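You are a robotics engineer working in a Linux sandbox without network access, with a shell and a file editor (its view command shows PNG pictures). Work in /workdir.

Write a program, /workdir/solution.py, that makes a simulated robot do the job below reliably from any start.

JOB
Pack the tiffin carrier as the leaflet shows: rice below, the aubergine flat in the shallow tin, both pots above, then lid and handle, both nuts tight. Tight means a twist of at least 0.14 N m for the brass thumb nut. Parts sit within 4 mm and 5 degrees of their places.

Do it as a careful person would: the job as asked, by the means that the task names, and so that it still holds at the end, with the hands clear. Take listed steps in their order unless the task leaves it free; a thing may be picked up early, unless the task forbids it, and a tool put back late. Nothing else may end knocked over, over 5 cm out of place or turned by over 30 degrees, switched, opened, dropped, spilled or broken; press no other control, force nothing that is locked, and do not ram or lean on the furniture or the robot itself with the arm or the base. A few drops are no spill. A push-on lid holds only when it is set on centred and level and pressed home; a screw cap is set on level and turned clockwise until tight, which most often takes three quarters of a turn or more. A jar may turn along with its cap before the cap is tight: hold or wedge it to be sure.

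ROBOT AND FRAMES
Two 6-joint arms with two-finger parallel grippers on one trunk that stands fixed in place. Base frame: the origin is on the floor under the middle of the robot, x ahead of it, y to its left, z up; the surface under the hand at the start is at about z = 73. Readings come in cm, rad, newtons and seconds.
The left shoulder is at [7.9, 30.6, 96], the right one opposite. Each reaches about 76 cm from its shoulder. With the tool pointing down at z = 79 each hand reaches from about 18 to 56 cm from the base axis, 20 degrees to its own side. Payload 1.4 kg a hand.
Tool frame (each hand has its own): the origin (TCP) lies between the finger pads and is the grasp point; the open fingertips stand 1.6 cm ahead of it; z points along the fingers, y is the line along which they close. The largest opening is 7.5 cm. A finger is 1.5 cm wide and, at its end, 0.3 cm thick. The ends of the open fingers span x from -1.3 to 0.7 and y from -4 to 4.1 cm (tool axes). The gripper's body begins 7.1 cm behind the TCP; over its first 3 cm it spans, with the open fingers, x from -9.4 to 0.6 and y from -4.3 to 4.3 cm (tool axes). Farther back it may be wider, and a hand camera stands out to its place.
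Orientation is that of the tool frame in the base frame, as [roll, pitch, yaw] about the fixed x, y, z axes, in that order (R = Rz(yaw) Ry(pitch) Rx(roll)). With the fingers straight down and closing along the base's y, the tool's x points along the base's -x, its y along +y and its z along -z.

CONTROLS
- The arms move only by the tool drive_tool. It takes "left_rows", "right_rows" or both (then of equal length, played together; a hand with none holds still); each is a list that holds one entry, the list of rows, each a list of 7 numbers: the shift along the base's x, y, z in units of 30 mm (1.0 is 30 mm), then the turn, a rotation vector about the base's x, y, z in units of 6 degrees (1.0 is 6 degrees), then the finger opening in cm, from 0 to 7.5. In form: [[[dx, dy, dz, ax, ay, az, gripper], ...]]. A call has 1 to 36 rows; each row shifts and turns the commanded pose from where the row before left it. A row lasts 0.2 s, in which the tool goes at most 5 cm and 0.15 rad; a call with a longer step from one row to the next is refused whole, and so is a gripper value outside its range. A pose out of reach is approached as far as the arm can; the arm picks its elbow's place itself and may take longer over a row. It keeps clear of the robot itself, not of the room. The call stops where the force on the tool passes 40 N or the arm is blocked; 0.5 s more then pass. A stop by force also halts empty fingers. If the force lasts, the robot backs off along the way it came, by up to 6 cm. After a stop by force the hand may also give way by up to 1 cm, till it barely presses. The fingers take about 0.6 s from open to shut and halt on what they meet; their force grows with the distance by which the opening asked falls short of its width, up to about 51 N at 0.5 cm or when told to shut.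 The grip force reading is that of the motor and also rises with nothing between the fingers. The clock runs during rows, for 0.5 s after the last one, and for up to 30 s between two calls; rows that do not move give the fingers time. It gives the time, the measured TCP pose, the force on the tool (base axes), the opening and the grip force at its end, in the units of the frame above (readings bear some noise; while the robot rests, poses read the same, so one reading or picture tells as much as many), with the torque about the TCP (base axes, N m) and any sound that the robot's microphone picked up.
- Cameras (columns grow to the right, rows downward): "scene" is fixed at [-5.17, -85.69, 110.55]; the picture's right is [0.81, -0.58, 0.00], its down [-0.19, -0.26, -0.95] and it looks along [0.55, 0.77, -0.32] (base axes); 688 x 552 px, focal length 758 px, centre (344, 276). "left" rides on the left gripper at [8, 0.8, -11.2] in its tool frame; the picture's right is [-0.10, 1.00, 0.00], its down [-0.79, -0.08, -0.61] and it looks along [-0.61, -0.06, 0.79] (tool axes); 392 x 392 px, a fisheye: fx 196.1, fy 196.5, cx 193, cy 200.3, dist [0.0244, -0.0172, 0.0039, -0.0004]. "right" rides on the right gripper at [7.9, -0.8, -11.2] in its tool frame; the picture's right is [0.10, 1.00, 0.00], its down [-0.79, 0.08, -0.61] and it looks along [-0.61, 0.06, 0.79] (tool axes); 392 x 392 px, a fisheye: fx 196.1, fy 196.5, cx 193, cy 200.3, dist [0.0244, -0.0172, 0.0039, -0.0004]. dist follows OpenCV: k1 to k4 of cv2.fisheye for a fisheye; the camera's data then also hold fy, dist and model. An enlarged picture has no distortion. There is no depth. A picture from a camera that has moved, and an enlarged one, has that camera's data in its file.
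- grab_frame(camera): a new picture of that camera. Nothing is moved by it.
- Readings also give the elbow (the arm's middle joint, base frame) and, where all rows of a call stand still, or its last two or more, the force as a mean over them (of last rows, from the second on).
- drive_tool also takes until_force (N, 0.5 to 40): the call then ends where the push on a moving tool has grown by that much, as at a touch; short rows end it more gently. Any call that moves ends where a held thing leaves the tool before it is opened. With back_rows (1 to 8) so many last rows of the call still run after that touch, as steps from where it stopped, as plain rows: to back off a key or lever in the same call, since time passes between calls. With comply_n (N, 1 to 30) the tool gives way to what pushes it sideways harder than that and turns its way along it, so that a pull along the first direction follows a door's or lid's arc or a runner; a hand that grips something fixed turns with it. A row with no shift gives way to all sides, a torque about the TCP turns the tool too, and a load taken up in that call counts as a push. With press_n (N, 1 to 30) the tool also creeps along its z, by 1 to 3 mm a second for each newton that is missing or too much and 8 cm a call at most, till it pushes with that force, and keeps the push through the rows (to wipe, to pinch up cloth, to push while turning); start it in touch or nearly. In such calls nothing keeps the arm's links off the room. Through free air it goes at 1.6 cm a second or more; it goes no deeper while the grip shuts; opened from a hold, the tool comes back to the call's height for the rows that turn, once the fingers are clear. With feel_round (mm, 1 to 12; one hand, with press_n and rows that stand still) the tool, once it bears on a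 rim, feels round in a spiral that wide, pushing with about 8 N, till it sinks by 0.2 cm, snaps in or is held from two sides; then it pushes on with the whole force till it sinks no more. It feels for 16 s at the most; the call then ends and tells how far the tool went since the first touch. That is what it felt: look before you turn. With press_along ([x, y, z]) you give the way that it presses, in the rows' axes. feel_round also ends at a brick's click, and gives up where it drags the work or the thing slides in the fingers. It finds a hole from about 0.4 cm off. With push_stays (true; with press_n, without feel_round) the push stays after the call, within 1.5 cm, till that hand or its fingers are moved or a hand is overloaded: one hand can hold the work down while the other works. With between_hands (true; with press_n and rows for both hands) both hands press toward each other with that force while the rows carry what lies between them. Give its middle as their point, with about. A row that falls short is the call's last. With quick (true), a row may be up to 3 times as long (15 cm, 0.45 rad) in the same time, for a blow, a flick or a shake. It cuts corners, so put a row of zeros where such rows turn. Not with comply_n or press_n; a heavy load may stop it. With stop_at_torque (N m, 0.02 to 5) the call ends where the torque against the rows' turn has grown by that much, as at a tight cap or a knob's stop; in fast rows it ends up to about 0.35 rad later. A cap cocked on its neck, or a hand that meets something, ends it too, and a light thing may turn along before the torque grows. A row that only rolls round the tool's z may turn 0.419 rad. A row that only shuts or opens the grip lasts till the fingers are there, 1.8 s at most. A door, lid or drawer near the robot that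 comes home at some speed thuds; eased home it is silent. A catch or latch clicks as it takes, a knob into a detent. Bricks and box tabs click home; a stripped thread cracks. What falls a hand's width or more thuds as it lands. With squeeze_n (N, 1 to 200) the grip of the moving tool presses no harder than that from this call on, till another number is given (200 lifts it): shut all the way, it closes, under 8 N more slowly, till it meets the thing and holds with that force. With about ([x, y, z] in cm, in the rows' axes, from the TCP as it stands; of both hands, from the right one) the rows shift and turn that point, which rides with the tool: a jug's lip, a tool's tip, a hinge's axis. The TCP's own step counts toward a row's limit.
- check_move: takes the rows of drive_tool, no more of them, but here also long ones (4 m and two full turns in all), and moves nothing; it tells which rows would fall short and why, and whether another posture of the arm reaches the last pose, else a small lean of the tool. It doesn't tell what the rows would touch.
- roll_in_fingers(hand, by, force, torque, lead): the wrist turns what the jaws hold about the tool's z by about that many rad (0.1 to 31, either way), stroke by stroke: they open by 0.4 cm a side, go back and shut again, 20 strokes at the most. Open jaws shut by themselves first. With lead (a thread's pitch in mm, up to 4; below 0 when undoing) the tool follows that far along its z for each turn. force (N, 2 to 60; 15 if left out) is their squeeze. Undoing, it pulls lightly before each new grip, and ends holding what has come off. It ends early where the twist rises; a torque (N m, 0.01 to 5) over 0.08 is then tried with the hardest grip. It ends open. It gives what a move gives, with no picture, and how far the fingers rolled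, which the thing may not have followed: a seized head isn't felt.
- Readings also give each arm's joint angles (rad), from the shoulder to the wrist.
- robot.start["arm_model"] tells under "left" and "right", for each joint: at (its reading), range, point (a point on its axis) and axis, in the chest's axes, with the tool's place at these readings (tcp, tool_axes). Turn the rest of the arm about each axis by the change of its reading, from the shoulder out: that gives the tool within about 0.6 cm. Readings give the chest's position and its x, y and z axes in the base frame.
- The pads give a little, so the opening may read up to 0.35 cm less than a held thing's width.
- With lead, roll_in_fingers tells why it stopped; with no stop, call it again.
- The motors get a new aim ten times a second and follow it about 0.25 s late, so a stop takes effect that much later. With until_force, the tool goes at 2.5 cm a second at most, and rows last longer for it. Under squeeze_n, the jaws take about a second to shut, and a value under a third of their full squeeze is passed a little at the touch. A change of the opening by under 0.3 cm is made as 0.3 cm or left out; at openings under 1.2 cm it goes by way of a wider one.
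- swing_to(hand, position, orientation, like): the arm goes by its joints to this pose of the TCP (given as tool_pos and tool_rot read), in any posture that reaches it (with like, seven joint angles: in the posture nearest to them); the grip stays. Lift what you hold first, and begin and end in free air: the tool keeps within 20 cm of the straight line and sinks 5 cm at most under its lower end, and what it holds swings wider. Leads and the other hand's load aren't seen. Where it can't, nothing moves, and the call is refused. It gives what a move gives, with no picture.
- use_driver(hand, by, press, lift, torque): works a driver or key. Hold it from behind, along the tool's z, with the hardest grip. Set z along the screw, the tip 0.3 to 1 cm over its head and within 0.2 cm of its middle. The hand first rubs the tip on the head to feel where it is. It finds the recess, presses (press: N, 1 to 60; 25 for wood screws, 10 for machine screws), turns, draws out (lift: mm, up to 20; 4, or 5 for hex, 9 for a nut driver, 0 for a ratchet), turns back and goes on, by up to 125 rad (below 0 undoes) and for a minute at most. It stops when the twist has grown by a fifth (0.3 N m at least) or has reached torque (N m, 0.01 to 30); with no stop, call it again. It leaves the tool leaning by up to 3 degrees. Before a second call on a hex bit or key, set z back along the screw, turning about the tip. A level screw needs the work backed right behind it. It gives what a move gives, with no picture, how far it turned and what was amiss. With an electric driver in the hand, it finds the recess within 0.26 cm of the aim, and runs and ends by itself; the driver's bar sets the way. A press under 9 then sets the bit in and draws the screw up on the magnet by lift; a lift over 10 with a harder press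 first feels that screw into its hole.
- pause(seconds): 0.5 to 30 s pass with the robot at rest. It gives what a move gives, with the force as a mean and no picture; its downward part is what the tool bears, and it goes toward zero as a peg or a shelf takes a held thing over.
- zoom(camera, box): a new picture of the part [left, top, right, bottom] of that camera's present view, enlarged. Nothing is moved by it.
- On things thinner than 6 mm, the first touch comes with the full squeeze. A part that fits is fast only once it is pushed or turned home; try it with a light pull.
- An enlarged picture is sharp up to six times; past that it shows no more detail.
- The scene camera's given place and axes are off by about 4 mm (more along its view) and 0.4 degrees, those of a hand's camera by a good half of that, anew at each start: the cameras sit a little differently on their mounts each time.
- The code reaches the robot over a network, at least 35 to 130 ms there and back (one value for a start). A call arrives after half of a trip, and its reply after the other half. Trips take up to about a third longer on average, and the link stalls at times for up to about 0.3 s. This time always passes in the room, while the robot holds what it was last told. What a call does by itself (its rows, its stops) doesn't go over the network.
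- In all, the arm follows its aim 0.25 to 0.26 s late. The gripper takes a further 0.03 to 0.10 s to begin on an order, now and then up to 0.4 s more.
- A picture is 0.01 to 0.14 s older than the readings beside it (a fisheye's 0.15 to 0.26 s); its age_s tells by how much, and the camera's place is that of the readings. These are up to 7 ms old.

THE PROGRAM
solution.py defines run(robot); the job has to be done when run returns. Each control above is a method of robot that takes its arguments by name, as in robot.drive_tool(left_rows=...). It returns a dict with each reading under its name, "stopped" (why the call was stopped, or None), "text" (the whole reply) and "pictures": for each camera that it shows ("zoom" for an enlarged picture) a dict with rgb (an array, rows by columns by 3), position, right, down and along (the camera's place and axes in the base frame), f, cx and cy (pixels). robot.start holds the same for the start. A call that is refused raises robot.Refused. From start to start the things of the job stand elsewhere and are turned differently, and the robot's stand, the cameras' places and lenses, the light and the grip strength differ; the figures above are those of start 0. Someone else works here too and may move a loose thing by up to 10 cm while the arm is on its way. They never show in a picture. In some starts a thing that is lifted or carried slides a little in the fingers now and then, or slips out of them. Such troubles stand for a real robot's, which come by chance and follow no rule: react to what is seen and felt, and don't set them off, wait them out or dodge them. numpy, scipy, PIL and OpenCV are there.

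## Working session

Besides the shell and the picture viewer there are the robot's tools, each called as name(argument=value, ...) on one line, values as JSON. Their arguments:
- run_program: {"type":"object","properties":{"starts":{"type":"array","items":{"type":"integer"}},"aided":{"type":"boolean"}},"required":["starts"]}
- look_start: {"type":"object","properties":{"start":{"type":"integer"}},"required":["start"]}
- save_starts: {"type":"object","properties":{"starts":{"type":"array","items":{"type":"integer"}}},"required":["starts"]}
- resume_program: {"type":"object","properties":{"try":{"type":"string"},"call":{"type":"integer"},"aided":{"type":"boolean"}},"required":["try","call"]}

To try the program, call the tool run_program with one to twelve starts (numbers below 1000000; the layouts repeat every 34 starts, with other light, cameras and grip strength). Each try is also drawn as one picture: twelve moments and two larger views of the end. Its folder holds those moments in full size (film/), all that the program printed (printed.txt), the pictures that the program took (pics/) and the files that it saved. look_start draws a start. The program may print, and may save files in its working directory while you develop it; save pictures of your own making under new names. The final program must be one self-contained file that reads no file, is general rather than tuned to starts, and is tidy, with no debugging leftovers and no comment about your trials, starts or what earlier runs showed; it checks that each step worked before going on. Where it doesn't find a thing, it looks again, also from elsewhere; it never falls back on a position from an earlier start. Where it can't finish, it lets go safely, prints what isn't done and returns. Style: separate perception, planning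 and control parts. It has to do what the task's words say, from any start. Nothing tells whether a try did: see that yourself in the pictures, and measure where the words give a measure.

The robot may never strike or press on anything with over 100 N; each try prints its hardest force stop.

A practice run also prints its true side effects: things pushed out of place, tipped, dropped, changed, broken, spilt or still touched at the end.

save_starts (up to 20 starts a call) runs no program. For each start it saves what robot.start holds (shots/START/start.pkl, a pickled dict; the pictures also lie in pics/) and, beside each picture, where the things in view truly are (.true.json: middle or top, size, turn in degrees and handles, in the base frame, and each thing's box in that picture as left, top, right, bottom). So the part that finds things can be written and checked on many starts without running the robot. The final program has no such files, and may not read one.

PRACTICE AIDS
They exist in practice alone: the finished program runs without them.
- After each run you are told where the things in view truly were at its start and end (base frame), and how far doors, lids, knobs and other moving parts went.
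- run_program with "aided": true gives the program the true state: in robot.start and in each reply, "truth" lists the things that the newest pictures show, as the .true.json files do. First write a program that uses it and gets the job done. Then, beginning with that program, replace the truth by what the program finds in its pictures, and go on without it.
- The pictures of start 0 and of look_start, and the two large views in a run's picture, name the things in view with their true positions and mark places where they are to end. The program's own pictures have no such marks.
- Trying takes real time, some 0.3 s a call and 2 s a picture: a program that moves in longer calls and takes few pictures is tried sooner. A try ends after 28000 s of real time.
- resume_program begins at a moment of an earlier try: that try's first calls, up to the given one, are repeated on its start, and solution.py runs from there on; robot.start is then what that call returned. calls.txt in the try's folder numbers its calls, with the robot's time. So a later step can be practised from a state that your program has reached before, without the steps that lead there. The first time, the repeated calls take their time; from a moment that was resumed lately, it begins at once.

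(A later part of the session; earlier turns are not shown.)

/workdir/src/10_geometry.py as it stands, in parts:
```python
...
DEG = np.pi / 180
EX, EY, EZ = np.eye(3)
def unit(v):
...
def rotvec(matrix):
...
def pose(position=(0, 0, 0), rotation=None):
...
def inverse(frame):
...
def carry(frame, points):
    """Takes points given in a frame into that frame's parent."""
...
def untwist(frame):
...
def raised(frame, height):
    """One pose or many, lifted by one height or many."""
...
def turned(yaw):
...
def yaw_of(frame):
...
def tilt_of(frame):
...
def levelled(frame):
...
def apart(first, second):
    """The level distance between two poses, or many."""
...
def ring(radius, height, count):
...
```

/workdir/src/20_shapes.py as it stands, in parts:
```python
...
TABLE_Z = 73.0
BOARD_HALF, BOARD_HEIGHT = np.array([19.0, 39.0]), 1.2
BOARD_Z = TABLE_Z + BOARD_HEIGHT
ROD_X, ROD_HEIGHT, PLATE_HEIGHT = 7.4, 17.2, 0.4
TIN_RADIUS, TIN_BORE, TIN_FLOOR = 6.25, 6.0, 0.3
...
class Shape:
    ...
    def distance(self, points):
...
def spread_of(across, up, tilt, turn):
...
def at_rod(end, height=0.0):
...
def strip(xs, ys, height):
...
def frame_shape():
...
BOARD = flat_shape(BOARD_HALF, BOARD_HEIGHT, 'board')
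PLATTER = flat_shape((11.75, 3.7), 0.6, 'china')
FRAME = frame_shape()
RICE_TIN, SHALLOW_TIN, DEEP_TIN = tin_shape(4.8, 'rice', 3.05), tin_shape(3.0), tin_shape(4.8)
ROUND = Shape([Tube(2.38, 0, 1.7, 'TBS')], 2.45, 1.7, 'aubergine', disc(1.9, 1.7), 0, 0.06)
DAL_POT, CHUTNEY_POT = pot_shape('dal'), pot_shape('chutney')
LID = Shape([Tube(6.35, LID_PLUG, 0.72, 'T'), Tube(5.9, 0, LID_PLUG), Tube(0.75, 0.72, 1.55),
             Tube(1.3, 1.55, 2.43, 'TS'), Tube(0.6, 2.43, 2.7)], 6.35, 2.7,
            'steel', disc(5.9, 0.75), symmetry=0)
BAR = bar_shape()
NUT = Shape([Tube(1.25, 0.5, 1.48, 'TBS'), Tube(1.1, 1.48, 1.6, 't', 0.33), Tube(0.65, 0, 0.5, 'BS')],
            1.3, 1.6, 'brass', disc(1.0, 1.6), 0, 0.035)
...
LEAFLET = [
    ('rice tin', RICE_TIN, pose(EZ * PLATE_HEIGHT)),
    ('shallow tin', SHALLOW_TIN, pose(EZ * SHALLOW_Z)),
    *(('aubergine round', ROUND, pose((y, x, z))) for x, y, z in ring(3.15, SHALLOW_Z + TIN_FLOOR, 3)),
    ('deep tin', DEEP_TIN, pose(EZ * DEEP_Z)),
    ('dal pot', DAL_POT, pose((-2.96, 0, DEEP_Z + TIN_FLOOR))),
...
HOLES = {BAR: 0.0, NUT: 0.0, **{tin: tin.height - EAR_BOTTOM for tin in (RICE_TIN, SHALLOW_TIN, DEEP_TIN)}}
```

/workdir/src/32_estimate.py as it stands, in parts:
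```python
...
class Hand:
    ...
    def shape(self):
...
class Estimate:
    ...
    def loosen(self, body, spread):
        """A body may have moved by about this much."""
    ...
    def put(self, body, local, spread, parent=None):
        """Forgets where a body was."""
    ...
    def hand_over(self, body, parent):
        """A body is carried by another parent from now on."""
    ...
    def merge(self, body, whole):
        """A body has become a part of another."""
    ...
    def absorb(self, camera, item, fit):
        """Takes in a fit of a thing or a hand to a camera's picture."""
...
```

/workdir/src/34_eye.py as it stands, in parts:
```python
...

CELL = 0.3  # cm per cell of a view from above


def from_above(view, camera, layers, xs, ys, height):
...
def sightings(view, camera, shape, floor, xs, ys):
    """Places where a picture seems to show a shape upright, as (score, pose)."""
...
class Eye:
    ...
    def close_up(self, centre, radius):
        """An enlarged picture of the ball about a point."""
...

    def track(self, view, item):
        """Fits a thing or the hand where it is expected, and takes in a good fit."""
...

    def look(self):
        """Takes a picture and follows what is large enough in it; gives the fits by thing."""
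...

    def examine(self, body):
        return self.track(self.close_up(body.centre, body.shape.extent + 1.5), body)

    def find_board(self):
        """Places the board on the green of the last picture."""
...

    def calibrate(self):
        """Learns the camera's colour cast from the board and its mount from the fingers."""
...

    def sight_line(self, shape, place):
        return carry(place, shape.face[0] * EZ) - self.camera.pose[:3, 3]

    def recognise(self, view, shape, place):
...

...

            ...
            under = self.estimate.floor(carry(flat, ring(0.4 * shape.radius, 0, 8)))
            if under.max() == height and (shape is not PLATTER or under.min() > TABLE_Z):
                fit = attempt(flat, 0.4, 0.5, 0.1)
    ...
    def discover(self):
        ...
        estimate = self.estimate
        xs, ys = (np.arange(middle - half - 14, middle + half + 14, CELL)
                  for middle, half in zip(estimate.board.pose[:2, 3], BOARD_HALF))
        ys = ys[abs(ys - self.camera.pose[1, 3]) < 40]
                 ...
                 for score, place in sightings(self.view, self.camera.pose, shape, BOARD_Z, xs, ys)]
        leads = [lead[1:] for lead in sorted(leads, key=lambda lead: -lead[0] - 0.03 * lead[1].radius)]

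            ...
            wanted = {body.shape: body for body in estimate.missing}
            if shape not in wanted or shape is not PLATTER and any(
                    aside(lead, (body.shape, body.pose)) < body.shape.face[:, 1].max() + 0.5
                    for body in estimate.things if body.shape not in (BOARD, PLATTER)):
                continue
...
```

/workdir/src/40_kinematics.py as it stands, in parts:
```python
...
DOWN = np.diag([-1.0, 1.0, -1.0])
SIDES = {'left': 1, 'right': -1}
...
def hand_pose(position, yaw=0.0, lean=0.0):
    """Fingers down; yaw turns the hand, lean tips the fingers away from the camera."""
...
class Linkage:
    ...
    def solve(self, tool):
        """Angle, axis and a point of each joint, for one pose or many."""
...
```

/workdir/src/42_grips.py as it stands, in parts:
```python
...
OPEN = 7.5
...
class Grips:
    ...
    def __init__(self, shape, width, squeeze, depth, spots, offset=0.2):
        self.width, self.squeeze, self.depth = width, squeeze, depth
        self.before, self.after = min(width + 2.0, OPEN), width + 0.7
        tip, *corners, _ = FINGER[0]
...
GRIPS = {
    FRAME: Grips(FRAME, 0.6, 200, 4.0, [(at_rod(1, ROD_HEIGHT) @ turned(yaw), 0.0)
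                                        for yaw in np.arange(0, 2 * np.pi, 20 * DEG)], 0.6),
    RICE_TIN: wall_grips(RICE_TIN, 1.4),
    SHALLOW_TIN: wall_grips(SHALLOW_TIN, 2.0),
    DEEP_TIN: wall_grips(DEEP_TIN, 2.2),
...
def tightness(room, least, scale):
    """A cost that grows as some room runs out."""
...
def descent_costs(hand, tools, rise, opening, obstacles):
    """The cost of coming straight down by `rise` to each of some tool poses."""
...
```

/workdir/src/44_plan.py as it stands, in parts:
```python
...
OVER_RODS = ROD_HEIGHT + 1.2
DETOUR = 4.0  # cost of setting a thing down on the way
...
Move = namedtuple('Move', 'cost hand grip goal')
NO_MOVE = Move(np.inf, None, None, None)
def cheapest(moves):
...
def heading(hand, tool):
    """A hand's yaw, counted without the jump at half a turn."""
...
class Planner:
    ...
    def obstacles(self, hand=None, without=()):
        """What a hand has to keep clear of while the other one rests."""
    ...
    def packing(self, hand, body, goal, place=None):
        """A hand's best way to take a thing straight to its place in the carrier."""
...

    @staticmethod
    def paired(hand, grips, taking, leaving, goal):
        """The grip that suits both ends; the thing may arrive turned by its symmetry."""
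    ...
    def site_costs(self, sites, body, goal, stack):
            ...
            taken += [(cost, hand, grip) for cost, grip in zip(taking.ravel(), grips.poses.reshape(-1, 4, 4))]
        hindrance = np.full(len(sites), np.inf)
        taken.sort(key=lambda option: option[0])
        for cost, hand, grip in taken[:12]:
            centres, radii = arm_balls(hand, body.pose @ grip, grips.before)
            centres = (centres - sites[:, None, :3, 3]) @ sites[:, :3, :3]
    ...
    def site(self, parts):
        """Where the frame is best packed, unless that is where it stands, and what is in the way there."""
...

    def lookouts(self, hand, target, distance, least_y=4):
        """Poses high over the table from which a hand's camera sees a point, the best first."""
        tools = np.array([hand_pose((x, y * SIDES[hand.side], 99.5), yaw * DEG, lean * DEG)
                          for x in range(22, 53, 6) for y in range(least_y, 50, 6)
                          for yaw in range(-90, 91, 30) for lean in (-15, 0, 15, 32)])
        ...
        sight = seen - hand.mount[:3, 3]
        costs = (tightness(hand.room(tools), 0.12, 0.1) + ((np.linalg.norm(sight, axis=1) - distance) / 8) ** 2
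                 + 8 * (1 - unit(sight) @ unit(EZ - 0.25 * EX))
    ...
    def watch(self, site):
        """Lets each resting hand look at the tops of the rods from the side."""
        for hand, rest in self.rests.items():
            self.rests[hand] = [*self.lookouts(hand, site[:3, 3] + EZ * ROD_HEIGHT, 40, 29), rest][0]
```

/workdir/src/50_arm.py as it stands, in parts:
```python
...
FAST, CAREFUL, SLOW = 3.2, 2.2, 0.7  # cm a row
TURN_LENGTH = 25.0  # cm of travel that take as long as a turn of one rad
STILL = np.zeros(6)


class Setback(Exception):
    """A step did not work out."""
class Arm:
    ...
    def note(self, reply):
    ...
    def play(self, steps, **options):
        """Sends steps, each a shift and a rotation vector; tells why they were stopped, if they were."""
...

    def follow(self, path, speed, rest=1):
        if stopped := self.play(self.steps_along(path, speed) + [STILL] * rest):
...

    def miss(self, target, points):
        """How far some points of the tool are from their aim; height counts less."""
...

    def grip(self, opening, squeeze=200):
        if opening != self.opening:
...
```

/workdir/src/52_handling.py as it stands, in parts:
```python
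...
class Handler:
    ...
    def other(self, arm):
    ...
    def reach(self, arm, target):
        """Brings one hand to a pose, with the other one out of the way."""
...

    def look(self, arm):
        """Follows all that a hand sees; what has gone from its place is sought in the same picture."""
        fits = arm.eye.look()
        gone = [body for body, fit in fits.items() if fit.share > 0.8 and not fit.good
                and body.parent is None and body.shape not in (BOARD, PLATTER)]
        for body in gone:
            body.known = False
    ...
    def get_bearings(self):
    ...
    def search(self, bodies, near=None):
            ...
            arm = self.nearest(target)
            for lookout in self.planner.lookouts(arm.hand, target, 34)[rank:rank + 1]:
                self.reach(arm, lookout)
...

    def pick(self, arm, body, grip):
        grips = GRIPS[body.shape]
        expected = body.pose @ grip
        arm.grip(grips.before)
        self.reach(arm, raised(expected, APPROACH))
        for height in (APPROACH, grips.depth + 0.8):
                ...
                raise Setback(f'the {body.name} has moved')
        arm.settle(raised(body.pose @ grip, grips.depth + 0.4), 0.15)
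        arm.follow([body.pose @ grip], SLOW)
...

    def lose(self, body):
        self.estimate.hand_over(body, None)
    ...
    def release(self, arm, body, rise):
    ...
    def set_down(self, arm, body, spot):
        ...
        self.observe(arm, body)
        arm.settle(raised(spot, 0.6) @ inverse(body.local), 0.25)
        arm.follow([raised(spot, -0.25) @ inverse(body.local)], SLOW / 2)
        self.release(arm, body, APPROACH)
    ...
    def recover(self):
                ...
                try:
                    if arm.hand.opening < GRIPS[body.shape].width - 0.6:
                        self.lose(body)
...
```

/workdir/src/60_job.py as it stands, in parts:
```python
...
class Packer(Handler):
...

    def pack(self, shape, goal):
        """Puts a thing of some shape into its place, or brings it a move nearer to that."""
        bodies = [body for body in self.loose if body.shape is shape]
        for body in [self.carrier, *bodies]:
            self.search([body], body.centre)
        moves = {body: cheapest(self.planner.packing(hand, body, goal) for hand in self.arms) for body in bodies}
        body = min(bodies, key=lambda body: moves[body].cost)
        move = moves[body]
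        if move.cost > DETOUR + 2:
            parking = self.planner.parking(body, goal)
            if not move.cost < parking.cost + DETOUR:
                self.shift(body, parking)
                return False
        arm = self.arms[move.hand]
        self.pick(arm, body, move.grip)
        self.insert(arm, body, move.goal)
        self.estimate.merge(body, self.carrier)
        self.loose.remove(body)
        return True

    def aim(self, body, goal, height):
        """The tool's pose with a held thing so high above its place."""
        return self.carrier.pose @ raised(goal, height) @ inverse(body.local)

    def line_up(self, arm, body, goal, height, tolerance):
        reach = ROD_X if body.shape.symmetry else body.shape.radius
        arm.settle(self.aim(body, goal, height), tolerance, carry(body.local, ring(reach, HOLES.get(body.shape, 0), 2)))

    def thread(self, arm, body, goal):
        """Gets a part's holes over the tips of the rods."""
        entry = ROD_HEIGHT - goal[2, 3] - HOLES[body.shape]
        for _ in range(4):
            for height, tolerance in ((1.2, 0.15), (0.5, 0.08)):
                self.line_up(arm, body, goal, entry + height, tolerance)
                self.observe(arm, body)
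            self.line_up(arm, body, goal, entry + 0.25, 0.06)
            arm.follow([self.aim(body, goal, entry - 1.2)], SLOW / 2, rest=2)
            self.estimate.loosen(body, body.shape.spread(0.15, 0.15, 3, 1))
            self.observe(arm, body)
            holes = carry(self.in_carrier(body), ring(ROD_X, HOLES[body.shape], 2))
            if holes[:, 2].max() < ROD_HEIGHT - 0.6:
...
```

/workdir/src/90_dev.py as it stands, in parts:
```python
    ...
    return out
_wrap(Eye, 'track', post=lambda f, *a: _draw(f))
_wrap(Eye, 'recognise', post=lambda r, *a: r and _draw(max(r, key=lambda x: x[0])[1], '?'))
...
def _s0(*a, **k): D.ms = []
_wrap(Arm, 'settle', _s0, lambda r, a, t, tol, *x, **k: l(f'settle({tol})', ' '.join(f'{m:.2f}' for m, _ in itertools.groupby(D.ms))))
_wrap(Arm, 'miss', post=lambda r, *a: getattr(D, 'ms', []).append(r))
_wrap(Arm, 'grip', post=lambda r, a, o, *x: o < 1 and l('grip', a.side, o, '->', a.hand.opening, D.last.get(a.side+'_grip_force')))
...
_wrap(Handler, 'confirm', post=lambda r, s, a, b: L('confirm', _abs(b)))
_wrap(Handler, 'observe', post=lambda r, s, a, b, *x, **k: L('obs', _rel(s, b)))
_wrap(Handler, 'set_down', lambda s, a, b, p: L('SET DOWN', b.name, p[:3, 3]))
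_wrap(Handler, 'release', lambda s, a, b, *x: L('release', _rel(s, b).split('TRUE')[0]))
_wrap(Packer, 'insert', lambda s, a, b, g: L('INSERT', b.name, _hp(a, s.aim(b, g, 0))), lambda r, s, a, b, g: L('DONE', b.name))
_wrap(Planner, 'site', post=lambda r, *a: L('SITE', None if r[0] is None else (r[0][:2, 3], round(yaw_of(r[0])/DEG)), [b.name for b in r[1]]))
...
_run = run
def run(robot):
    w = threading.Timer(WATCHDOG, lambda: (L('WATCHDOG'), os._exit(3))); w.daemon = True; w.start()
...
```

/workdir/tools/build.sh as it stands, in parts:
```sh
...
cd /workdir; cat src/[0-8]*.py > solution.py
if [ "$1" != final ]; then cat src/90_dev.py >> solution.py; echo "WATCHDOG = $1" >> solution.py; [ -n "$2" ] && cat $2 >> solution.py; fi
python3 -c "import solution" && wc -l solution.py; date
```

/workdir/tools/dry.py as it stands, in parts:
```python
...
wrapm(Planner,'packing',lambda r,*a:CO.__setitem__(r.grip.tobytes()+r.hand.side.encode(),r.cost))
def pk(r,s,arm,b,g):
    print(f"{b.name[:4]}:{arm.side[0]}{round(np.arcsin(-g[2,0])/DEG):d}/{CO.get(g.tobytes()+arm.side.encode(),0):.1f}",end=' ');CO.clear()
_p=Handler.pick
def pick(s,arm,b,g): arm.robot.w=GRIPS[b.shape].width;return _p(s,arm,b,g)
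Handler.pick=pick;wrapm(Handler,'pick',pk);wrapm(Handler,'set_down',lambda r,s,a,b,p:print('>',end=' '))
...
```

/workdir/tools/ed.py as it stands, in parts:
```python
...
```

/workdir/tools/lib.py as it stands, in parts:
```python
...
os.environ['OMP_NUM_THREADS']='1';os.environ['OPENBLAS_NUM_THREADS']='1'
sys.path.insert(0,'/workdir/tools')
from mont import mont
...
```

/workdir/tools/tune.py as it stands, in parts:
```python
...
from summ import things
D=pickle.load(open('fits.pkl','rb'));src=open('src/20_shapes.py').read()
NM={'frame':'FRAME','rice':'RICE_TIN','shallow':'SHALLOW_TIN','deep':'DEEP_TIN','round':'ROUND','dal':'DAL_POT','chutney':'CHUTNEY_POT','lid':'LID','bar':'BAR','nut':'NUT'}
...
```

View /workdir/pics/m.jpg

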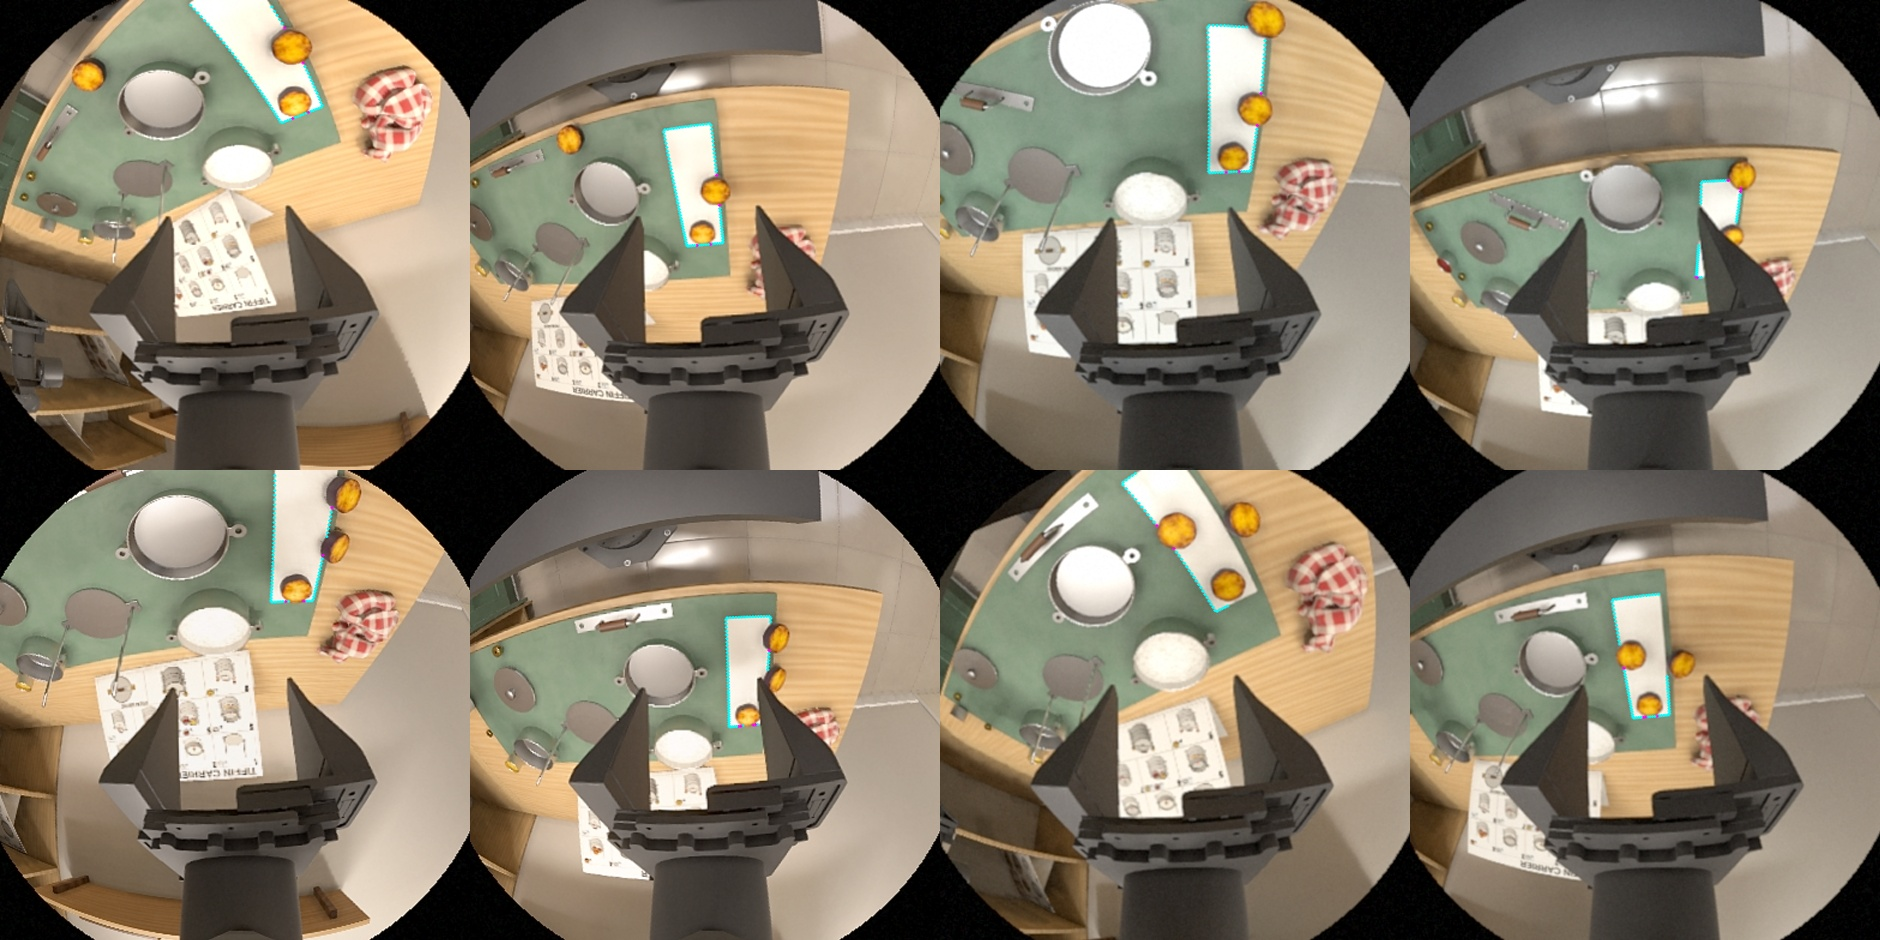

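```bash
cd /workdir; cat > /tmp/e.py <<'E'
import sys;sys.path.insert(0,'/workdir/tools')
from ed import *
f='src/34_eye.py'
span(f,'    def track(self, view, item):','    def look(self):','''    def track(self, view, item, doubts=()):
        """Fits a thing or the hand where it is expected, and takes in a good fit.

        `doubts` are distances by which it may have slid or tipped; one is believed if it fits far better.
        """
        spread, moved = self.estimate.spread(item, self.camera), None
        fit = self.fit(view, item.shape, item.pose, spread, item)
        for doubt in doubts:
            if fit.share > 0.3 and not (fit.good and fit.quality > 0.8):
                extra = item.shape.spread(doubt, doubt, *[doubt / np.hypot(item.shape.radius, 2) / DEG] * 2)
                wider = self.fit(view, item.shape, item.pose, spread + extra, item)
                if wider.good and wider.quality > 0.5 and wider.merit > fit.merit + 0.1:
                    fit, moved = wider, extra
        if moved is not None:
            self.estimate.loosen(item, moved)
        if fit.good:
            self.estimate.absorb(self.camera, item, fit)
        return fit

''')
span(f,'    def examine(self, body):','    def find_board','''    def examine(self, body):
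        return self.track(self.close_up(body.centre, body.shape.extent + 2), body, DOUBTS)

''')
sub(f,"CELL = 0.3  # cm per cell of a view from above\n","CELL = 0.3  # cm per cell of a view from above\nDOUBTS = (0.35, 1.0)\n")
sub(f,'''    def calibrate(self):''','''    def find_platter(self):
        platter = self.estimate.platter
        for _, place in [] if platter.known else self.leads(PLATTER)[:1]:
            fit = self.fit(self.view, PLATTER, place, PLATTER.spread(0.4, 0.6, 2, 3))
            if fit.convincing and fit.quality > 0.75 and fit.share > 0.45:
                self.estimate.put(platter, place, PLATTER.spread(2, 0.02, 0.05, 5))
                self.estimate.absorb(self.camera, platter, fit)

    def calibrate(self):''')
sub(f,'''    def sight_line(self''','''    def leads(self, shape):
        xs, ys = (np.arange(middle - half - 14, middle + half + 14, CELL)
                  for middle, half in zip(self.estimate.board.pose[:2, 3], BOARD_HALF))
        ys = ys[abs(ys - self.camera.pose[1, 3]) < 40]
        return sightings(self.view, self.camera.pose, shape, BOARD_Z, xs, ys)

    def sight_line(self''')
sub(f,"if under.max() == height and (shape is not PLATTER or under.min() > TABLE_Z):","if under.max() == height:")
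span(f,'''        xs, ys = (np.arange(middle - half - 14, middle + half + 14, CELL)
                  for middle, half in zip(estimate.board''','        leads = [lead[1:]','''        self.find_platter()
        shapes = dict.fromkeys(body.shape for body in estimate.missing if body.shape not in FIXED)
        leads = [(score, shape, place) for shape in shapes for score, place in self.leads(shape)]
''')
sub(f,"if shape not in wanted or shape is not PLATTER and any(","if shape not in wanted or any(")
sub(f,"if body.shape not in (BOARD, PLATTER)):","if body.shape not in FIXED):")
sub('src/20_shapes.py',"FRAME = frame_shape()\n","FIXED = (BOARD, PLATTER)\nFRAME = frame_shape()\n")

f='src/42_grips.py'
sub(f,"self.before, self.after = min(width + 2.0, OPEN), width + 0.7","self.before, self.after = min(width + 2.0, OPEN), width + (2.0 if width < 3 else 0.7)")
sub(f,"[(at_rod(1, ROD_HEIGHT) @ turned(yaw), 0.0)","[(at_rod(1, ROD_HEIGHT) @ turned(yaw), 5 * np.cos(yaw) ** 2)")
sub(f,"2 * np.pi, 20 * DEG)], 0.6)","2 * np.pi, 15 * DEG)], 0.6)")

f='src/44_plan.py'
sub(f,"hindrance = np.full(len(sites), np.inf)\n        taken.sort(key=lambda option: option[0])\n","taken.sort(key=lambda option: option[0])\n        hindrance = np.full(len(sites), np.inf if np.isfinite(taken[0][0]) else 0)\n")
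sub(f,"def lookouts(self, hand, target, distance, least_y=4):","def lookouts(self, hand, target):")
sub(f,"range(least_y, 50, 6)","range(4, 50, 6)")
sub(f,"axis=1) - distance) / 8)","axis=1) - 34) / 8)")
span(f,'        for hand, rest in self.rests.items():\n            self.rests[hand] = [*',None,'''        for hand in self.rests:
            spots = np.array([(x, y * SIDES[hand.side], 99.5) for x in range(26, 56, 3) for y in range(16, 46, 3)])
            tools = np.array([hand_pose(spot, np.arctan2(*(site[:3, 3] - spot)[1::-1]), lean * DEG)
                              for spot in spots for lean in (35, 45, 55)])
            sight = unit((np.linalg.inv(tools) @ site @ (0, 0, ROD_HEIGHT + 2, 1))[:, :3] - hand.mount[:3, 3])
            costs = (tightness(hand.room(tools), 0.12, 0.1) + ((apart(tools, site) - 30) / 3) ** 2
                     + 10 * (-0.4 - sight[:, 0]).clip(0))
            self.rests[hand] = tools[costs.argmin()]


''')

f='src/50_arm.py'
span(f,'    def miss(self','    def grip(','''    def nudge(self, centre, shift, yaw):
        """Shifts a point of the tool by the three large joints, since those of the wrist stick."""
        reading = self.hand.reading
        _, axes, points = self.hand.linkage.solve(reading)
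        angles = np.zeros(6)
        angles[:3] = np.linalg.solve(np.cross(axes, carry(reading, centre) - points)[:3].T, shift)
        angles[5] = (angles[0] - yaw) * (abs(yaw) > 0.25 * DEG)
        step = np.r_[angles @ np.cross(axes, reading[:3, 3] - points), angles @ axes]
        if stopped := self.play([step, STILL, STILL]):
            raise Setback(stopped)

    def miss(self, target, centre):
        """The shift of a point of the tool and the turn that are still to be made."""
        return (carry(target, centre) - carry(self.hand.pose, centre),
                rotvec(target[:3, :3] @ self.hand.pose[:3, :3].T))

    def approach(self, target, speed, centre=TCP):
        """Goes straight to a pose, but leaves out a turn that is too small for the wrist."""
        shift, turn = self.miss(target, centre)
        self.follow([target if np.linalg.norm(turn) > WRIST_SLACK else pose(shift) @ self.hand.pose], speed)

    def settle(self, target, tolerance, centre=TCP, reach=1.0, tries=6):
        """Brings the soft arm to a pose, as judged within some reach of a point of the tool.

        Tells how far off it stays.
        """
        for left in range(tries, -1, -1):
            shift, turn = self.miss(target, centre)
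            off = np.linalg.norm(np.r_[shift * (1, 1, 0.5), reach * turn[2]])
            crooked = np.linalg.norm(turn) > WRIST_SLACK and left > tries - 3
            if not left or off < tolerance and not crooked:
                return off
            if crooked or off > 0.5 or shift[2] < -0.4:
                self.approach(target, SLOW if off < 1 else CAREFUL, centre)
            else:
                self.nudge(centre, shift, turn[2] * (reach * abs(turn[2]) > tolerance / 2))

''')
sub(f,"STILL = np.zeros(6)\n","WRIST_SLACK = 1.4 * DEG\nSTILL, TCP = np.zeros(6), np.zeros(3)\n")
sub(f,"def follow(self, path, speed, rest=1):","def follow(self, path, speed, rest=2):")

f='src/52_handling.py'
sub(f,"not in (BOARD, PLATTER)]","not in FIXED]")
sub(f,"lookouts(arm.hand, target, 34)","lookouts(arm.hand, target)")
sub(f,'''    def look(self, arm):
        """Follows all that a hand sees; what has gone from its place is sought in the same picture."""
        fits = arm.eye.look()
        gone = [body for body, fit in fits.items() if fit.share > 0.8 and not fit.good
                and body.parent is None and body.shape not in FIXED]
''','''    def on_carrier(self, body):
        return body is not self.carrier and apart(body.pose, self.carrier.pose) < (9 if body.pose[2, 3] > 80 else 5)

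    def look(self, arm):
        """Follows all that a hand sees; what has gone from its place is sought in the same picture."""
        fits = arm.eye.look()
        gone = [body for body, fit in fits.items() if fit.share > 0.8 and not fit.good
                and body.parent is None and body.shape not in FIXED and not self.on_carrier(body)]
''')
span(f,'        arm.settle(raised(body.pose @ grip, grips.depth + 0.4), 0.15)','    def lose(','''        arm.settle(raised(body.pose @ grip, grips.depth + 0.5), 0.15)
        arm.approach(body.pose @ grip, SLOW)
        if arm.settle(body.pose @ grip, 0.06, tries=2) > 0.35:
            raise Setback(f'the fingers did not get round the {body.name}')
        arm.grip(0.0, grips.squeeze)
        if not self.holds(arm, body):
            raise Setback(f'the fingers missed the {body.name}')
        self.estimate.hand_over(body, arm.hand)
        self.estimate.loosen(body, body.shape.spread(0.15, 0.1, 3, 3))
        arm.follow([raised(arm.hand.pose, lift)], SLOW)

    @staticmethod
    def holds(arm, body):
        width = GRIPS[body.shape].width
        return max(width - 0.55, 0.12) < arm.hand.opening < width + 0.45

    def observe(self, arm, body):
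        """Measures a thing against the carrier with both hands' cameras; tells whether they saw it."""
        self.estimate.loosen(body, body.shape.spread(0.06, 0.06, 0.7, 0.7))
        self.estimate.loosen(self.carrier, spread_of(0.08, 0.005, 0.02, 0.4))
        arm.eye.look()
        seen = False
        for eye, margin in ((self.other(arm).eye, 3.0), (arm.eye, 2.0)):
            if eye is arm.eye or apart(body.pose, self.carrier.pose) < 12:
                view = eye.close_up(body.centre, body.shape.extent + margin)
                if body is not self.carrier:
                    eye.track(view, self.carrier)
                seen |= eye.track(view, body, DOUBTS).good
        return seen

''')
sub(f,"def pick(self, arm, body, grip):","def pick(self, arm, body, grip, lift=2.5):")
sub(f,"arm.follow([raised(spot, -0.25) @ inverse(body.local)], SLOW / 2)","arm.approach(raised(spot, -0.2) @ inverse(body.local), SLOW / 2, body.local[:3, 3])")
sub(f,"arm.settle(raised(spot, 0.6) @ inverse(body.local), 0.25)","arm.settle(raised(spot, 0.8) @ inverse(body.local), 0.25, body.local[:3, 3])")
sub(f,"if arm.hand.opening < GRIPS[body.shape].width - 0.6:","if not self.holds(arm, body):")

f='src/60_job.py'
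span(f,'    def pack(self','def run(','''    def pack(self, shape, goal):
        """Puts a thing of some shape into its place, or brings it a move nearer to that."""
        bodies = [body for body in self.loose if body.shape is shape]
        for body in [self.carrier, *bodies]:
            self.search([body], body.centre)
        goal = self.planner.roomiest(shape, goal)
        body = next((body for body in bodies if self.on_carrier(body)), None)
        if body:
            move = cheapest(self.planner.reseating(hand, body, goal) for hand in self.arms)
        else:
            moves = {body: cheapest(self.planner.packing(hand, body, goal) for hand in self.arms) for body in bodies}
            body = min(bodies, key=lambda body: moves[body].cost)
            move = moves[body]
            parking = self.planner.parking(body, goal) if move.cost > DETOUR + 2 else NO_MOVE
            if parking.cost + DETOUR < move.cost:
                self.shift(body, parking)
                return False
        if not np.isfinite(move.cost):
            raise Setback(f'no grip suits the {body.name}')
        arm = self.arms[move.hand]
        self.pick(arm, body, move.grip, 0.8 if self.on_carrier(body) else 2.5)
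        self.insert(arm, body, move.goal)
        self.estimate.merge(body, self.carrier)
        self.loose.remove(body)
        return True

    def aim(self, body, goal, height):
        """The tool's pose with a held thing so high above its place, and the point of the tool that counts."""
        return (self.carrier.pose @ raised(goal, height) @ inverse(body.local),
                carry(body.local, EZ * HOLES.get(body.shape, 0)))

    def line_up(self, arm, body, goal, height, tolerance):
        target, centre = self.aim(body, goal, height)
        arm.settle(target, tolerance, centre, ROD_X if body.shape.symmetry else 0)

    def lower(self, arm, body, goal, height, speed):
        target, centre = self.aim(body, goal, height)
        arm.approach(target, speed, centre)

    def hover(self, arm, body, goal, entry):
        """Lines a held thing up just above the height at which it first meets the carrier."""
        for height, tolerance in ((1.2, 0.15), (0.5, 0.08)):
            self.line_up(arm, body, goal, entry + height, tolerance)
            if not self.observe(arm, body):
                raise Setback(f'the {body.name} is not to be seen in the fingers')
        self.line_up(arm, body, goal, entry + 0.3, 0.05)

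    def threaded(self, body):
        holes = carry(self.in_carrier(body), ring(ROD_X, HOLES[body.shape], 2))
        return holes[:, 2].max() < ROD_HEIGHT - 0.6 and apart(self.in_carrier(body), np.eye(4)) < 0.7

    def thread(self, arm, body, goal):
        """Gets a part's holes over the tips of the rods."""
        entry = ROD_HEIGHT - goal[2, 3] - HOLES[body.shape]
        for _ in range(4):
            self.hover(arm, body, goal, entry)
            self.lower(arm, body, goal, entry - 1.2, SLOW / 2)
            self.estimate.loosen(body, body.shape.spread(0.15, 0.15, 3, 1))
            if self.observe(arm, body) and self.threaded(body):
                return
            arm.follow([raised(arm.hand.pose, 2.5)], SLOW)
            self.observe(arm, body)
        raise Setback(f'the {body.name} does not go over the rods')

    def insert(self, arm, body, goal):
        rise = OVER_RODS - goal[2, 3]
        if not self.on_carrier(body):
            self.reach(arm, self.aim(body, goal, rise)[0])
            self.observe(arm, body)
            self.line_up(arm, body, goal, rise - 0.3, 0.3)
        else:
            self.observe(arm, body)
        if body.shape not in HOLES:
            self.hover(arm, body, goal, self.carrier.shape.face[0, 2] - goal[2, 3])
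        elif not self.threaded(body):
            self.thread(arm, body, goal)
        if self.in_carrier(body)[2, 3] > goal[2, 3] + 2:
            self.lower(arm, body, goal, 0.9, 1.5 * SLOW)
            self.observe(arm, body)
        self.line_up(arm, body, goal, 0.5, 0.1)
        self.lower(arm, body, goal, -0.15, SLOW / 2)
        self.release(arm, body, rise)
        self.estimate.loosen(self.carrier, spread_of(0.2, 0.005, 0.02, 1))
        self.estimate.loosen(body, body.shape.spread(0.2, 0.2, 2, 1))
        if not self.observe(arm, body):
            body.known = False
        off = (self.in_carrier(body) - goal)[:3, 3]
        if not body.known or np.hypot(*off[:2]) > (0.7 if body.shape is ROUND else 0.35) or abs(off[2]) > 0.35 \\
                or tilt_of(self.in_carrier(body)) > 4 * DEG:
            raise Setback(f'the {body.name} does not sit right')


''')
f='src/44_plan.py'
sub(f,'''    @staticmethod
    def paired(''','''    def reseating(self, hand, body, goal):
        """A hand's best way to put right, without turning it, a thing that sits badly in the carrier."""
        grips, yaw = GRIPS[body.shape], yaw_of(levelled(inverse(self.carrier.pose) @ body.pose))
        goal = goal @ turned(np.pi * round(yaw / np.pi) if body.shape.symmetry else yaw)
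        costs = grips.costs + sum(
            descent_costs(hand, place @ grips.poses, OVER_RODS - goal[2, 3], grips.after, self.obstacles(hand, [body]))
            for place in (body.pose, self.carrier.pose @ goal))
        return Move(costs.min(), hand, grips.poses.reshape(-1, 4, 4)[costs.argmin()], goal)

    def roomiest(self, shape, goal):
        """The place near the leaflet's where a thing keeps best clear of a tin's wall and of what it holds."""
        if shape not in (ROUND, DAL_POT, CHUTNEY_POT):
            return goal
        shifts = strip(*[np.linspace(-0.6, 0.6, 31)] * 2, 0)
        room = self.carrier.shape.distance(carry(goal, ring(shape.radius, 1.0, 48)) + shifts[:, None]).min(1)
        enough = TIN_BORE - shape.radius - apart(goal, np.eye(4))
        return pose(shifts[(room.clip(max=enough) - 0.05 * np.linalg.norm(shifts, axis=1)).argmax()]) @ goal

    @staticmethod
    def paired(''')
f='src/52_handling.py'
sub(f,"        arm.grip(grips.before)\n","        arm.grip(grips.after if self.on_carrier(body) else grips.before)\n")
f='src/90_dev.py'
sub(f,"getattr(D, 'ms', []).append(r))","getattr(D, 'ms', []).append(f'{np.linalg.norm(r[0]*(1,1,.5)):.2f}/{np.linalg.norm(r[1])/DEG:.1f}'))")
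sub(f,"l(f'settle({tol})', ' '.join(f'{m:.2f}' for m, _ in itertools.groupby(D.ms)))","l(f's({tol})', ' '.join(m for m, _ in itertools.groupby(D.ms)))")
sub(f,"s.aim(b, g, 0))","s.aim(b, g, 0)[0])")
sub(f,"L('obs', _rel(s, b))","L('obs' if r else 'UNSEEN', _rel(s, b))")
sub(f,"_wrap(Eye, 'track', post=lambda f, *a: _draw(f))","_wrap(Eye, 'track', post=lambda f, *a: _draw(f, '~' if f.spread[0,0] > .12 and f.spread[2,2] > .12 and len(a) > 3 else ''))")
E
python3 /tmp/e.py
cat > probes/nut1.py <<'E'
_ins = Packer.insert
def _txt(s, arm, r): return [q for q in r['text'].split('\n') if not q.startswith((s.other(arm).side, 'chest', arm.side + '_elbow'))]
def _insert(s, arm, body, goal):
    if body.shape is not NUT: return _ins(s, arm, body, goal)
    rise = OVER_RODS - goal[2, 3]; entry = ROD_HEIGHT - goal[2, 3]
    L('NUT', _hp(arm, s.aim(body, goal, 0)[0]))
    s.reach(arm, s.aim(body, goal, rise)[0]); s.observe(arm, body)
    s.hover(arm, body, goal, entry); L('in hand', untwist(pose((0,0,0),DOWN) @ body.local), tilt_of(pose((0,0,0),DOWN) @ body.local)/DEG)
    s.lower(arm, body, goal, entry - .5, SLOW / 2); s.observe(arm, body)
    oe = s.other(arm).eye
    for by in (1.0, 6.3, 20, 31, 31, 31):
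        r = D.robot.roll_in_fingers(hand=arm.side, by=by, force=15, lead=1, torque=0.2); arm.note(r)
        L('ROLL', by, _txt(s, arm, r), r['stopped'])
        oe.track(oe.close_up(body.centre, 4), s.carrier); L([(t['centre'], t['yaw'], t['tilt']) for t in (_true(body), _true(s.carrier)) if t])
        if r['stopped'] or 'tight' in r['text']: break
    s.estimate.hand_over(body, None); arm.grip(4.5); arm.follow([raised(arm.hand.pose, 5)], SLOW)
    s.estimate.put(body, s.carrier.pose @ goal, NUT.spread(.1, .7, 1, 0)); s.observe(arm, body)
Packer.insert = _insert
def _nut(robot):
    p = Packer(robot); p.get_bearings(); p.search([p.carrier, *p.loose]); p.set_up()
    for _, sh, g in LEAFLET:
        if sh in (RICE_TIN, SHALLOW_TIN, DEEP_TIN, LID, BAR, NUT): p.persist(p.pack, sh, g)
PROBES[26] = PROBES[4] = PROBES[16] = _nut
ATTEMPTS = 3
E
tools/build.sh 1500 probes/nut1.py; timeout 300 python3 tools/dry.py 0 26 4; timeout 250 python3 tools/smoke.py 0; tail -3 /tmp/sm/log.txt
```

```text
2179 solution.py
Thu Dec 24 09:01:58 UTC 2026
0 site (32, -9, 120) ['handle'] hand:r0/0.0 > fram:r11/0.0 >     p22 boar! 38v81p100 plat! 37s17v97p17 
    p23 ?dal 80v75p100 ?roun 55v91p95 ?chut! 69v79p0 
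    p24 ?roun 78v72p91 ?chut! 61v87p2 Traceback (most recent call last):
  File "/workdir/tools/dry.py", line 66, in <module>
    signal.alarm(400);TM={};TR=things(n);m=Mock(n);print(n,end=' ');run(m)
                                                                    ~~~^^^
  File "/workdir/src/60_job.py", line 153, in run
    packer.persist(packer.pack, shape, goal)
    ~~~~~~~~~~~~~~^^^^^^^^^^^^^^^^^^^^^^^^^^
  File "/workdir/src/60_job.py", line 21, in persist
    if step(*arguments):
       ~~~~^^^^^^^^^^^^
  File "/workdir/src/60_job.py", line 73, in pack
    self.pick(arm, body, move.grip, 0.8 if self.on_carrier(body) else 2.5)
    ~~~~~~~~~^^^^^^^^^^^^^^^^^^^^^^^^^^^^^^^^^^^^^^^^^^^^^^^^^^^^^^^^^^^^^
  File "/workdir/tools/dry.py", line 42, in g
    t=time.process_time();r=o(*a,**k);TM[n]=TM.get(n,0)+time.process_time()-t;f(r,*a);return r
                            ~^^^^^^^^
TypeError: pick() takes 4 positional arguments but 5 were given
ok
```

```bash
cd /workdir; sed -i 's/def pick(s,arm,b,g): arm.robot.w=GRIPS\[b.shape\].width;return _p(s,arm,b,g)/def pick(s,arm,b,g,*a): arm.robot.w=GRIPS[b.shape].width;return _p(s,arm,b,g,*a)/; s/def pk(r,s,arm,b,g):/def pk(r,s,arm,b,g,*a):/' tools/dry.py
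cat >> /tmp/x <<'E'
E
python3 - <<'E'
import sys;sys.path.insert(0,'/workdir/tools')
from ed import *
sub('tools/dry.py',"CO={}\n","CO={}\nif V:wrapm(Planner,'watch',lambda r,s,*a:print([(t[:2,3].tolist(),round(heading(h,t)/DEG),round(np.arcsin(-t[2,0])/DEG),h.room(t).round(2).item()) for h,t in s.rests.items()]))\n")
E
(V=1 timeout 300 python3 tools/dry.py 0 26 4 > /tmp/a &  V=1 timeout 300 python3 tools/dry.py 1 12 16 > /tmp/b; wait); cat /tmp/a /tmp/b
```

```text
0 site (32, -9, 120) ['handle'] [([26.0, 19.0], -78, 55, 0.5), ([26.0, -28.0], 73, 45, 0.13)]
hand:r0/0.0 > fram:r11/0.0 > rice:l22/1.9 shal:l22/1.4 aube:r22/2.2 aube:l-11/4.0 aube:l11/3.1 deep:r11/1.2 dal :r0/1.4 chut:r0/1.5 lid:r11/1.3 hand:r-11/1.3 nut:r0/2.0 Trying again: the nut does not go over the rods
> nut:r0/1.9 Trying again: the nut does not go over the rods
> nut:r0/1.9 Trying again: the nut does not go over the rods
> nut:r0/1.9 Trying again: the nut does not go over the rods
> nut:r0/1.9 Trying again: the nut does not go over the rods
> nut:r0/1.9 Trying again: the nut does not go over the rods
> nut:r0/1.9 Trying again: the nut does not go over the rods
Gave up (the nut does not go over the rods). Not done: nut, nut.
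| 778s 386c 653p {'__init__': 0, 'route': 4, 'lookouts': 0, 'site': 6, 'watch': 0, 'parking': 0, 'pick': 2, 'set_down': 2, 'packing': 2}
26 site (32, -8, 120) [] [([29.0, 22.0], -84, 55, 0.23), ([26.0, -28.0], 73, 45, 0.14)]
fram:r11/0.0 > rice:l22/1.8 shal:l22/1.4 aube:l-11/2.4 aube:l-11/3.9 aube:l11/3.0 deep:r11/1.2 dal :r33/2.4 chut:r0/1.5 lid:r11/1.5 hand:l22/1.2 nut:r0/1.9 Trying again: the nut does not go over the rods
> nut:r0/1.9 Trying again: the nut does not go over the rods
> nut:r0/1.9 Trying again: the nut does not go over the rods
> nut:r0/1.9 Trying again: the nut does not go over the rods
> nut:r0/1.9 Trying again: the nut does not go over the rods
> nut:r0/1.9 Trying again: the nut does not go over the rods
> nut:r0/1.9 Trying again: the nut does not go over the rods
Gave up (the nut does not go over the rods). Not done: nut, nut.
| 772s 375c 645p {'__init__': 0, 'route': 4, 'lookouts': 0, 'site': 6, 'watch': 0, 'pick': 2, 'set_down': 2, 'packing': 2}
4 site (35, 3, 90) ['handle'] [([26.0, 28.0], -71, 45, 0.16), ([26.0, -25.0], 73, 55, 0.2)]
hand:r11/0.0 > fram:l22/0.0 > rice:l11/1.7 shal:l11/1.2 aube:l22/2.4 aube:l-11/2.6 aube:l11/2.8 deep:r11/1.2 dal :r33/2.2 chut:r11/1.8 lid:r11/1.5 hand:r22/1.2 nut:r0/2.6 Trying again: the nut does not go over the rods
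> nut:r0/2.6 Trying again: the nut does not go over the rods
> nut:r0/2.6 Trying again: the nut does not go over the rods
> nut:r0/2.6 Trying again: the nut does not go over the rods
> nut:r0/2.6 Trying again: the nut does not go over the rods
> nut:r0/2.6 Trying again: the nut does not go over the rods
> nut:r0/2.6 Trying again: the nut does not go over the rods
Gave up (the nut does not go over the rods). Not done: nut, nut.
| 754s 378c 651p {'__init__': 0, 'route': 5, 'lookouts': 0, 'site': 6, 'watch': 0, 'parking': 0, 'pick': 2, 'set_down': 2, 'packing': 2}
1 site (39, 11, 60) ['handle'] [([26.0, 34.0], -60, 35, 0.16), ([26.0, -16.0], 64, 55, 0.62)]
hand:l0/0.0 > fram:l33/0.0 > rice:l0/2.2 shal:l11/1.4 aube:l22/1.7 aube:l11/3.0 aube:l11/3.6 deep:r33/2.1 dal :r33/3.4 chut:r22/4.1 lid:l22/1.8 hand:l0/1.4 nut:r0/0.0 > nut:l0/2.6 Trying again: the nut does not go over the rods
> nut:l0/2.6 Trying again: the nut does not go over the rods
> nut:l0/2.6 Trying again: the nut does not go over the rods
> nut:l0/2.6 Trying again: the nut does not go over the rods
> nut:l0/2.6 Trying again: the nut does not go over the rods
> nut:l0/2.6 Trying again: the nut does not go over the rods
Gave up (the nut does not go over the rods). Not done: nut, nut.
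| 739s 369c 599p {'__init__': 0, 'route': 4, 'lookouts': 0, 'site': 4, 'watch': 0, 'parking': 1, 'pick': 2, 'set_down': 2, 'packing': 2}
12 site (34, 1, 90) [] [([26.0, 28.0], -73, 45, 0.13), ([26.0, -25.0], 72, 55, 0.21)]
fram:l22/0.0 > rice:l11/1.7 shal:l11/1.3 aube:l22/1.9 aube:l-11/2.9 aube:l11/3.0 deep:r11/1.2 dal :r33/2.3 chut:r11/1.7 lid:r11/1.5 hand:l22/1.3 nut:r0/2.5 Trying again: the nut does not go over the rods
> nut:r0/2.5 Trying again: the nut does not go over the rods
> nut:r0/2.5 Trying again: the nut does not go over the rods
> nut:r0/2.5 Trying again: the nut does not go over the rods
> nut:r0/2.5 Trying again: the nut does not go over the rods
> nut:r0/2.5 Trying again: the nut does not go over the rods
> nut:r0/2.5 Trying again: the nut does not go over the rods
Gave up (the nut does not go over the rods). Not done: nut, nut.
| 755s 375c 644p {'__init__': 0, 'route': 4, 'lookouts': 0, 'site': 5, 'watch': 0, 'pick': 2, 'set_down': 2, 'packing': 2}
16 site (32, -4, 120) ['handle'] [([26.0, 22.0], -77, 55, 0.31), ([26.0, -28.0], 76, 35, 0.15)]
hand:r0/0.0 > fram:r22/0.0 > rice:l22/1.8 shal:l11/1.4 aube:l11/2.6 aube:l11/3.1 aube:l11/0.0 > aube:r11/3.3 deep:r11/1.1 dal :r0/1.7 chut:r0/1.4 lid:r11/1.4 hand:r-11/1.1 nut:r0/2.6 Trying again: the nut does not go over the rods
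> nut:r0/2.6 Trying again: the nut does not go over the rods
> nut:r0/2.6 Trying again: the nut does not go over the rods
> nut:r0/2.6 Trying again: the nut does not go over the rods
> nut:r0/2.6 Trying again: the nut does not go over the rods
> nut:r0/2.6 Trying again: the nut does not go over the rods
> nut:r0/2.6 Trying again: the nut does not go over the rods
Gave up (the nut does not go over the rods). Not done: nut, nut.
| 876s 404c 659p {'__init__': 0, 'route': 7, 'lookouts': 0, 'site': 7, 'watch': 0, 'parking': 1, 'pick': 3, 'set_down': 4, 'packing': 3}
```

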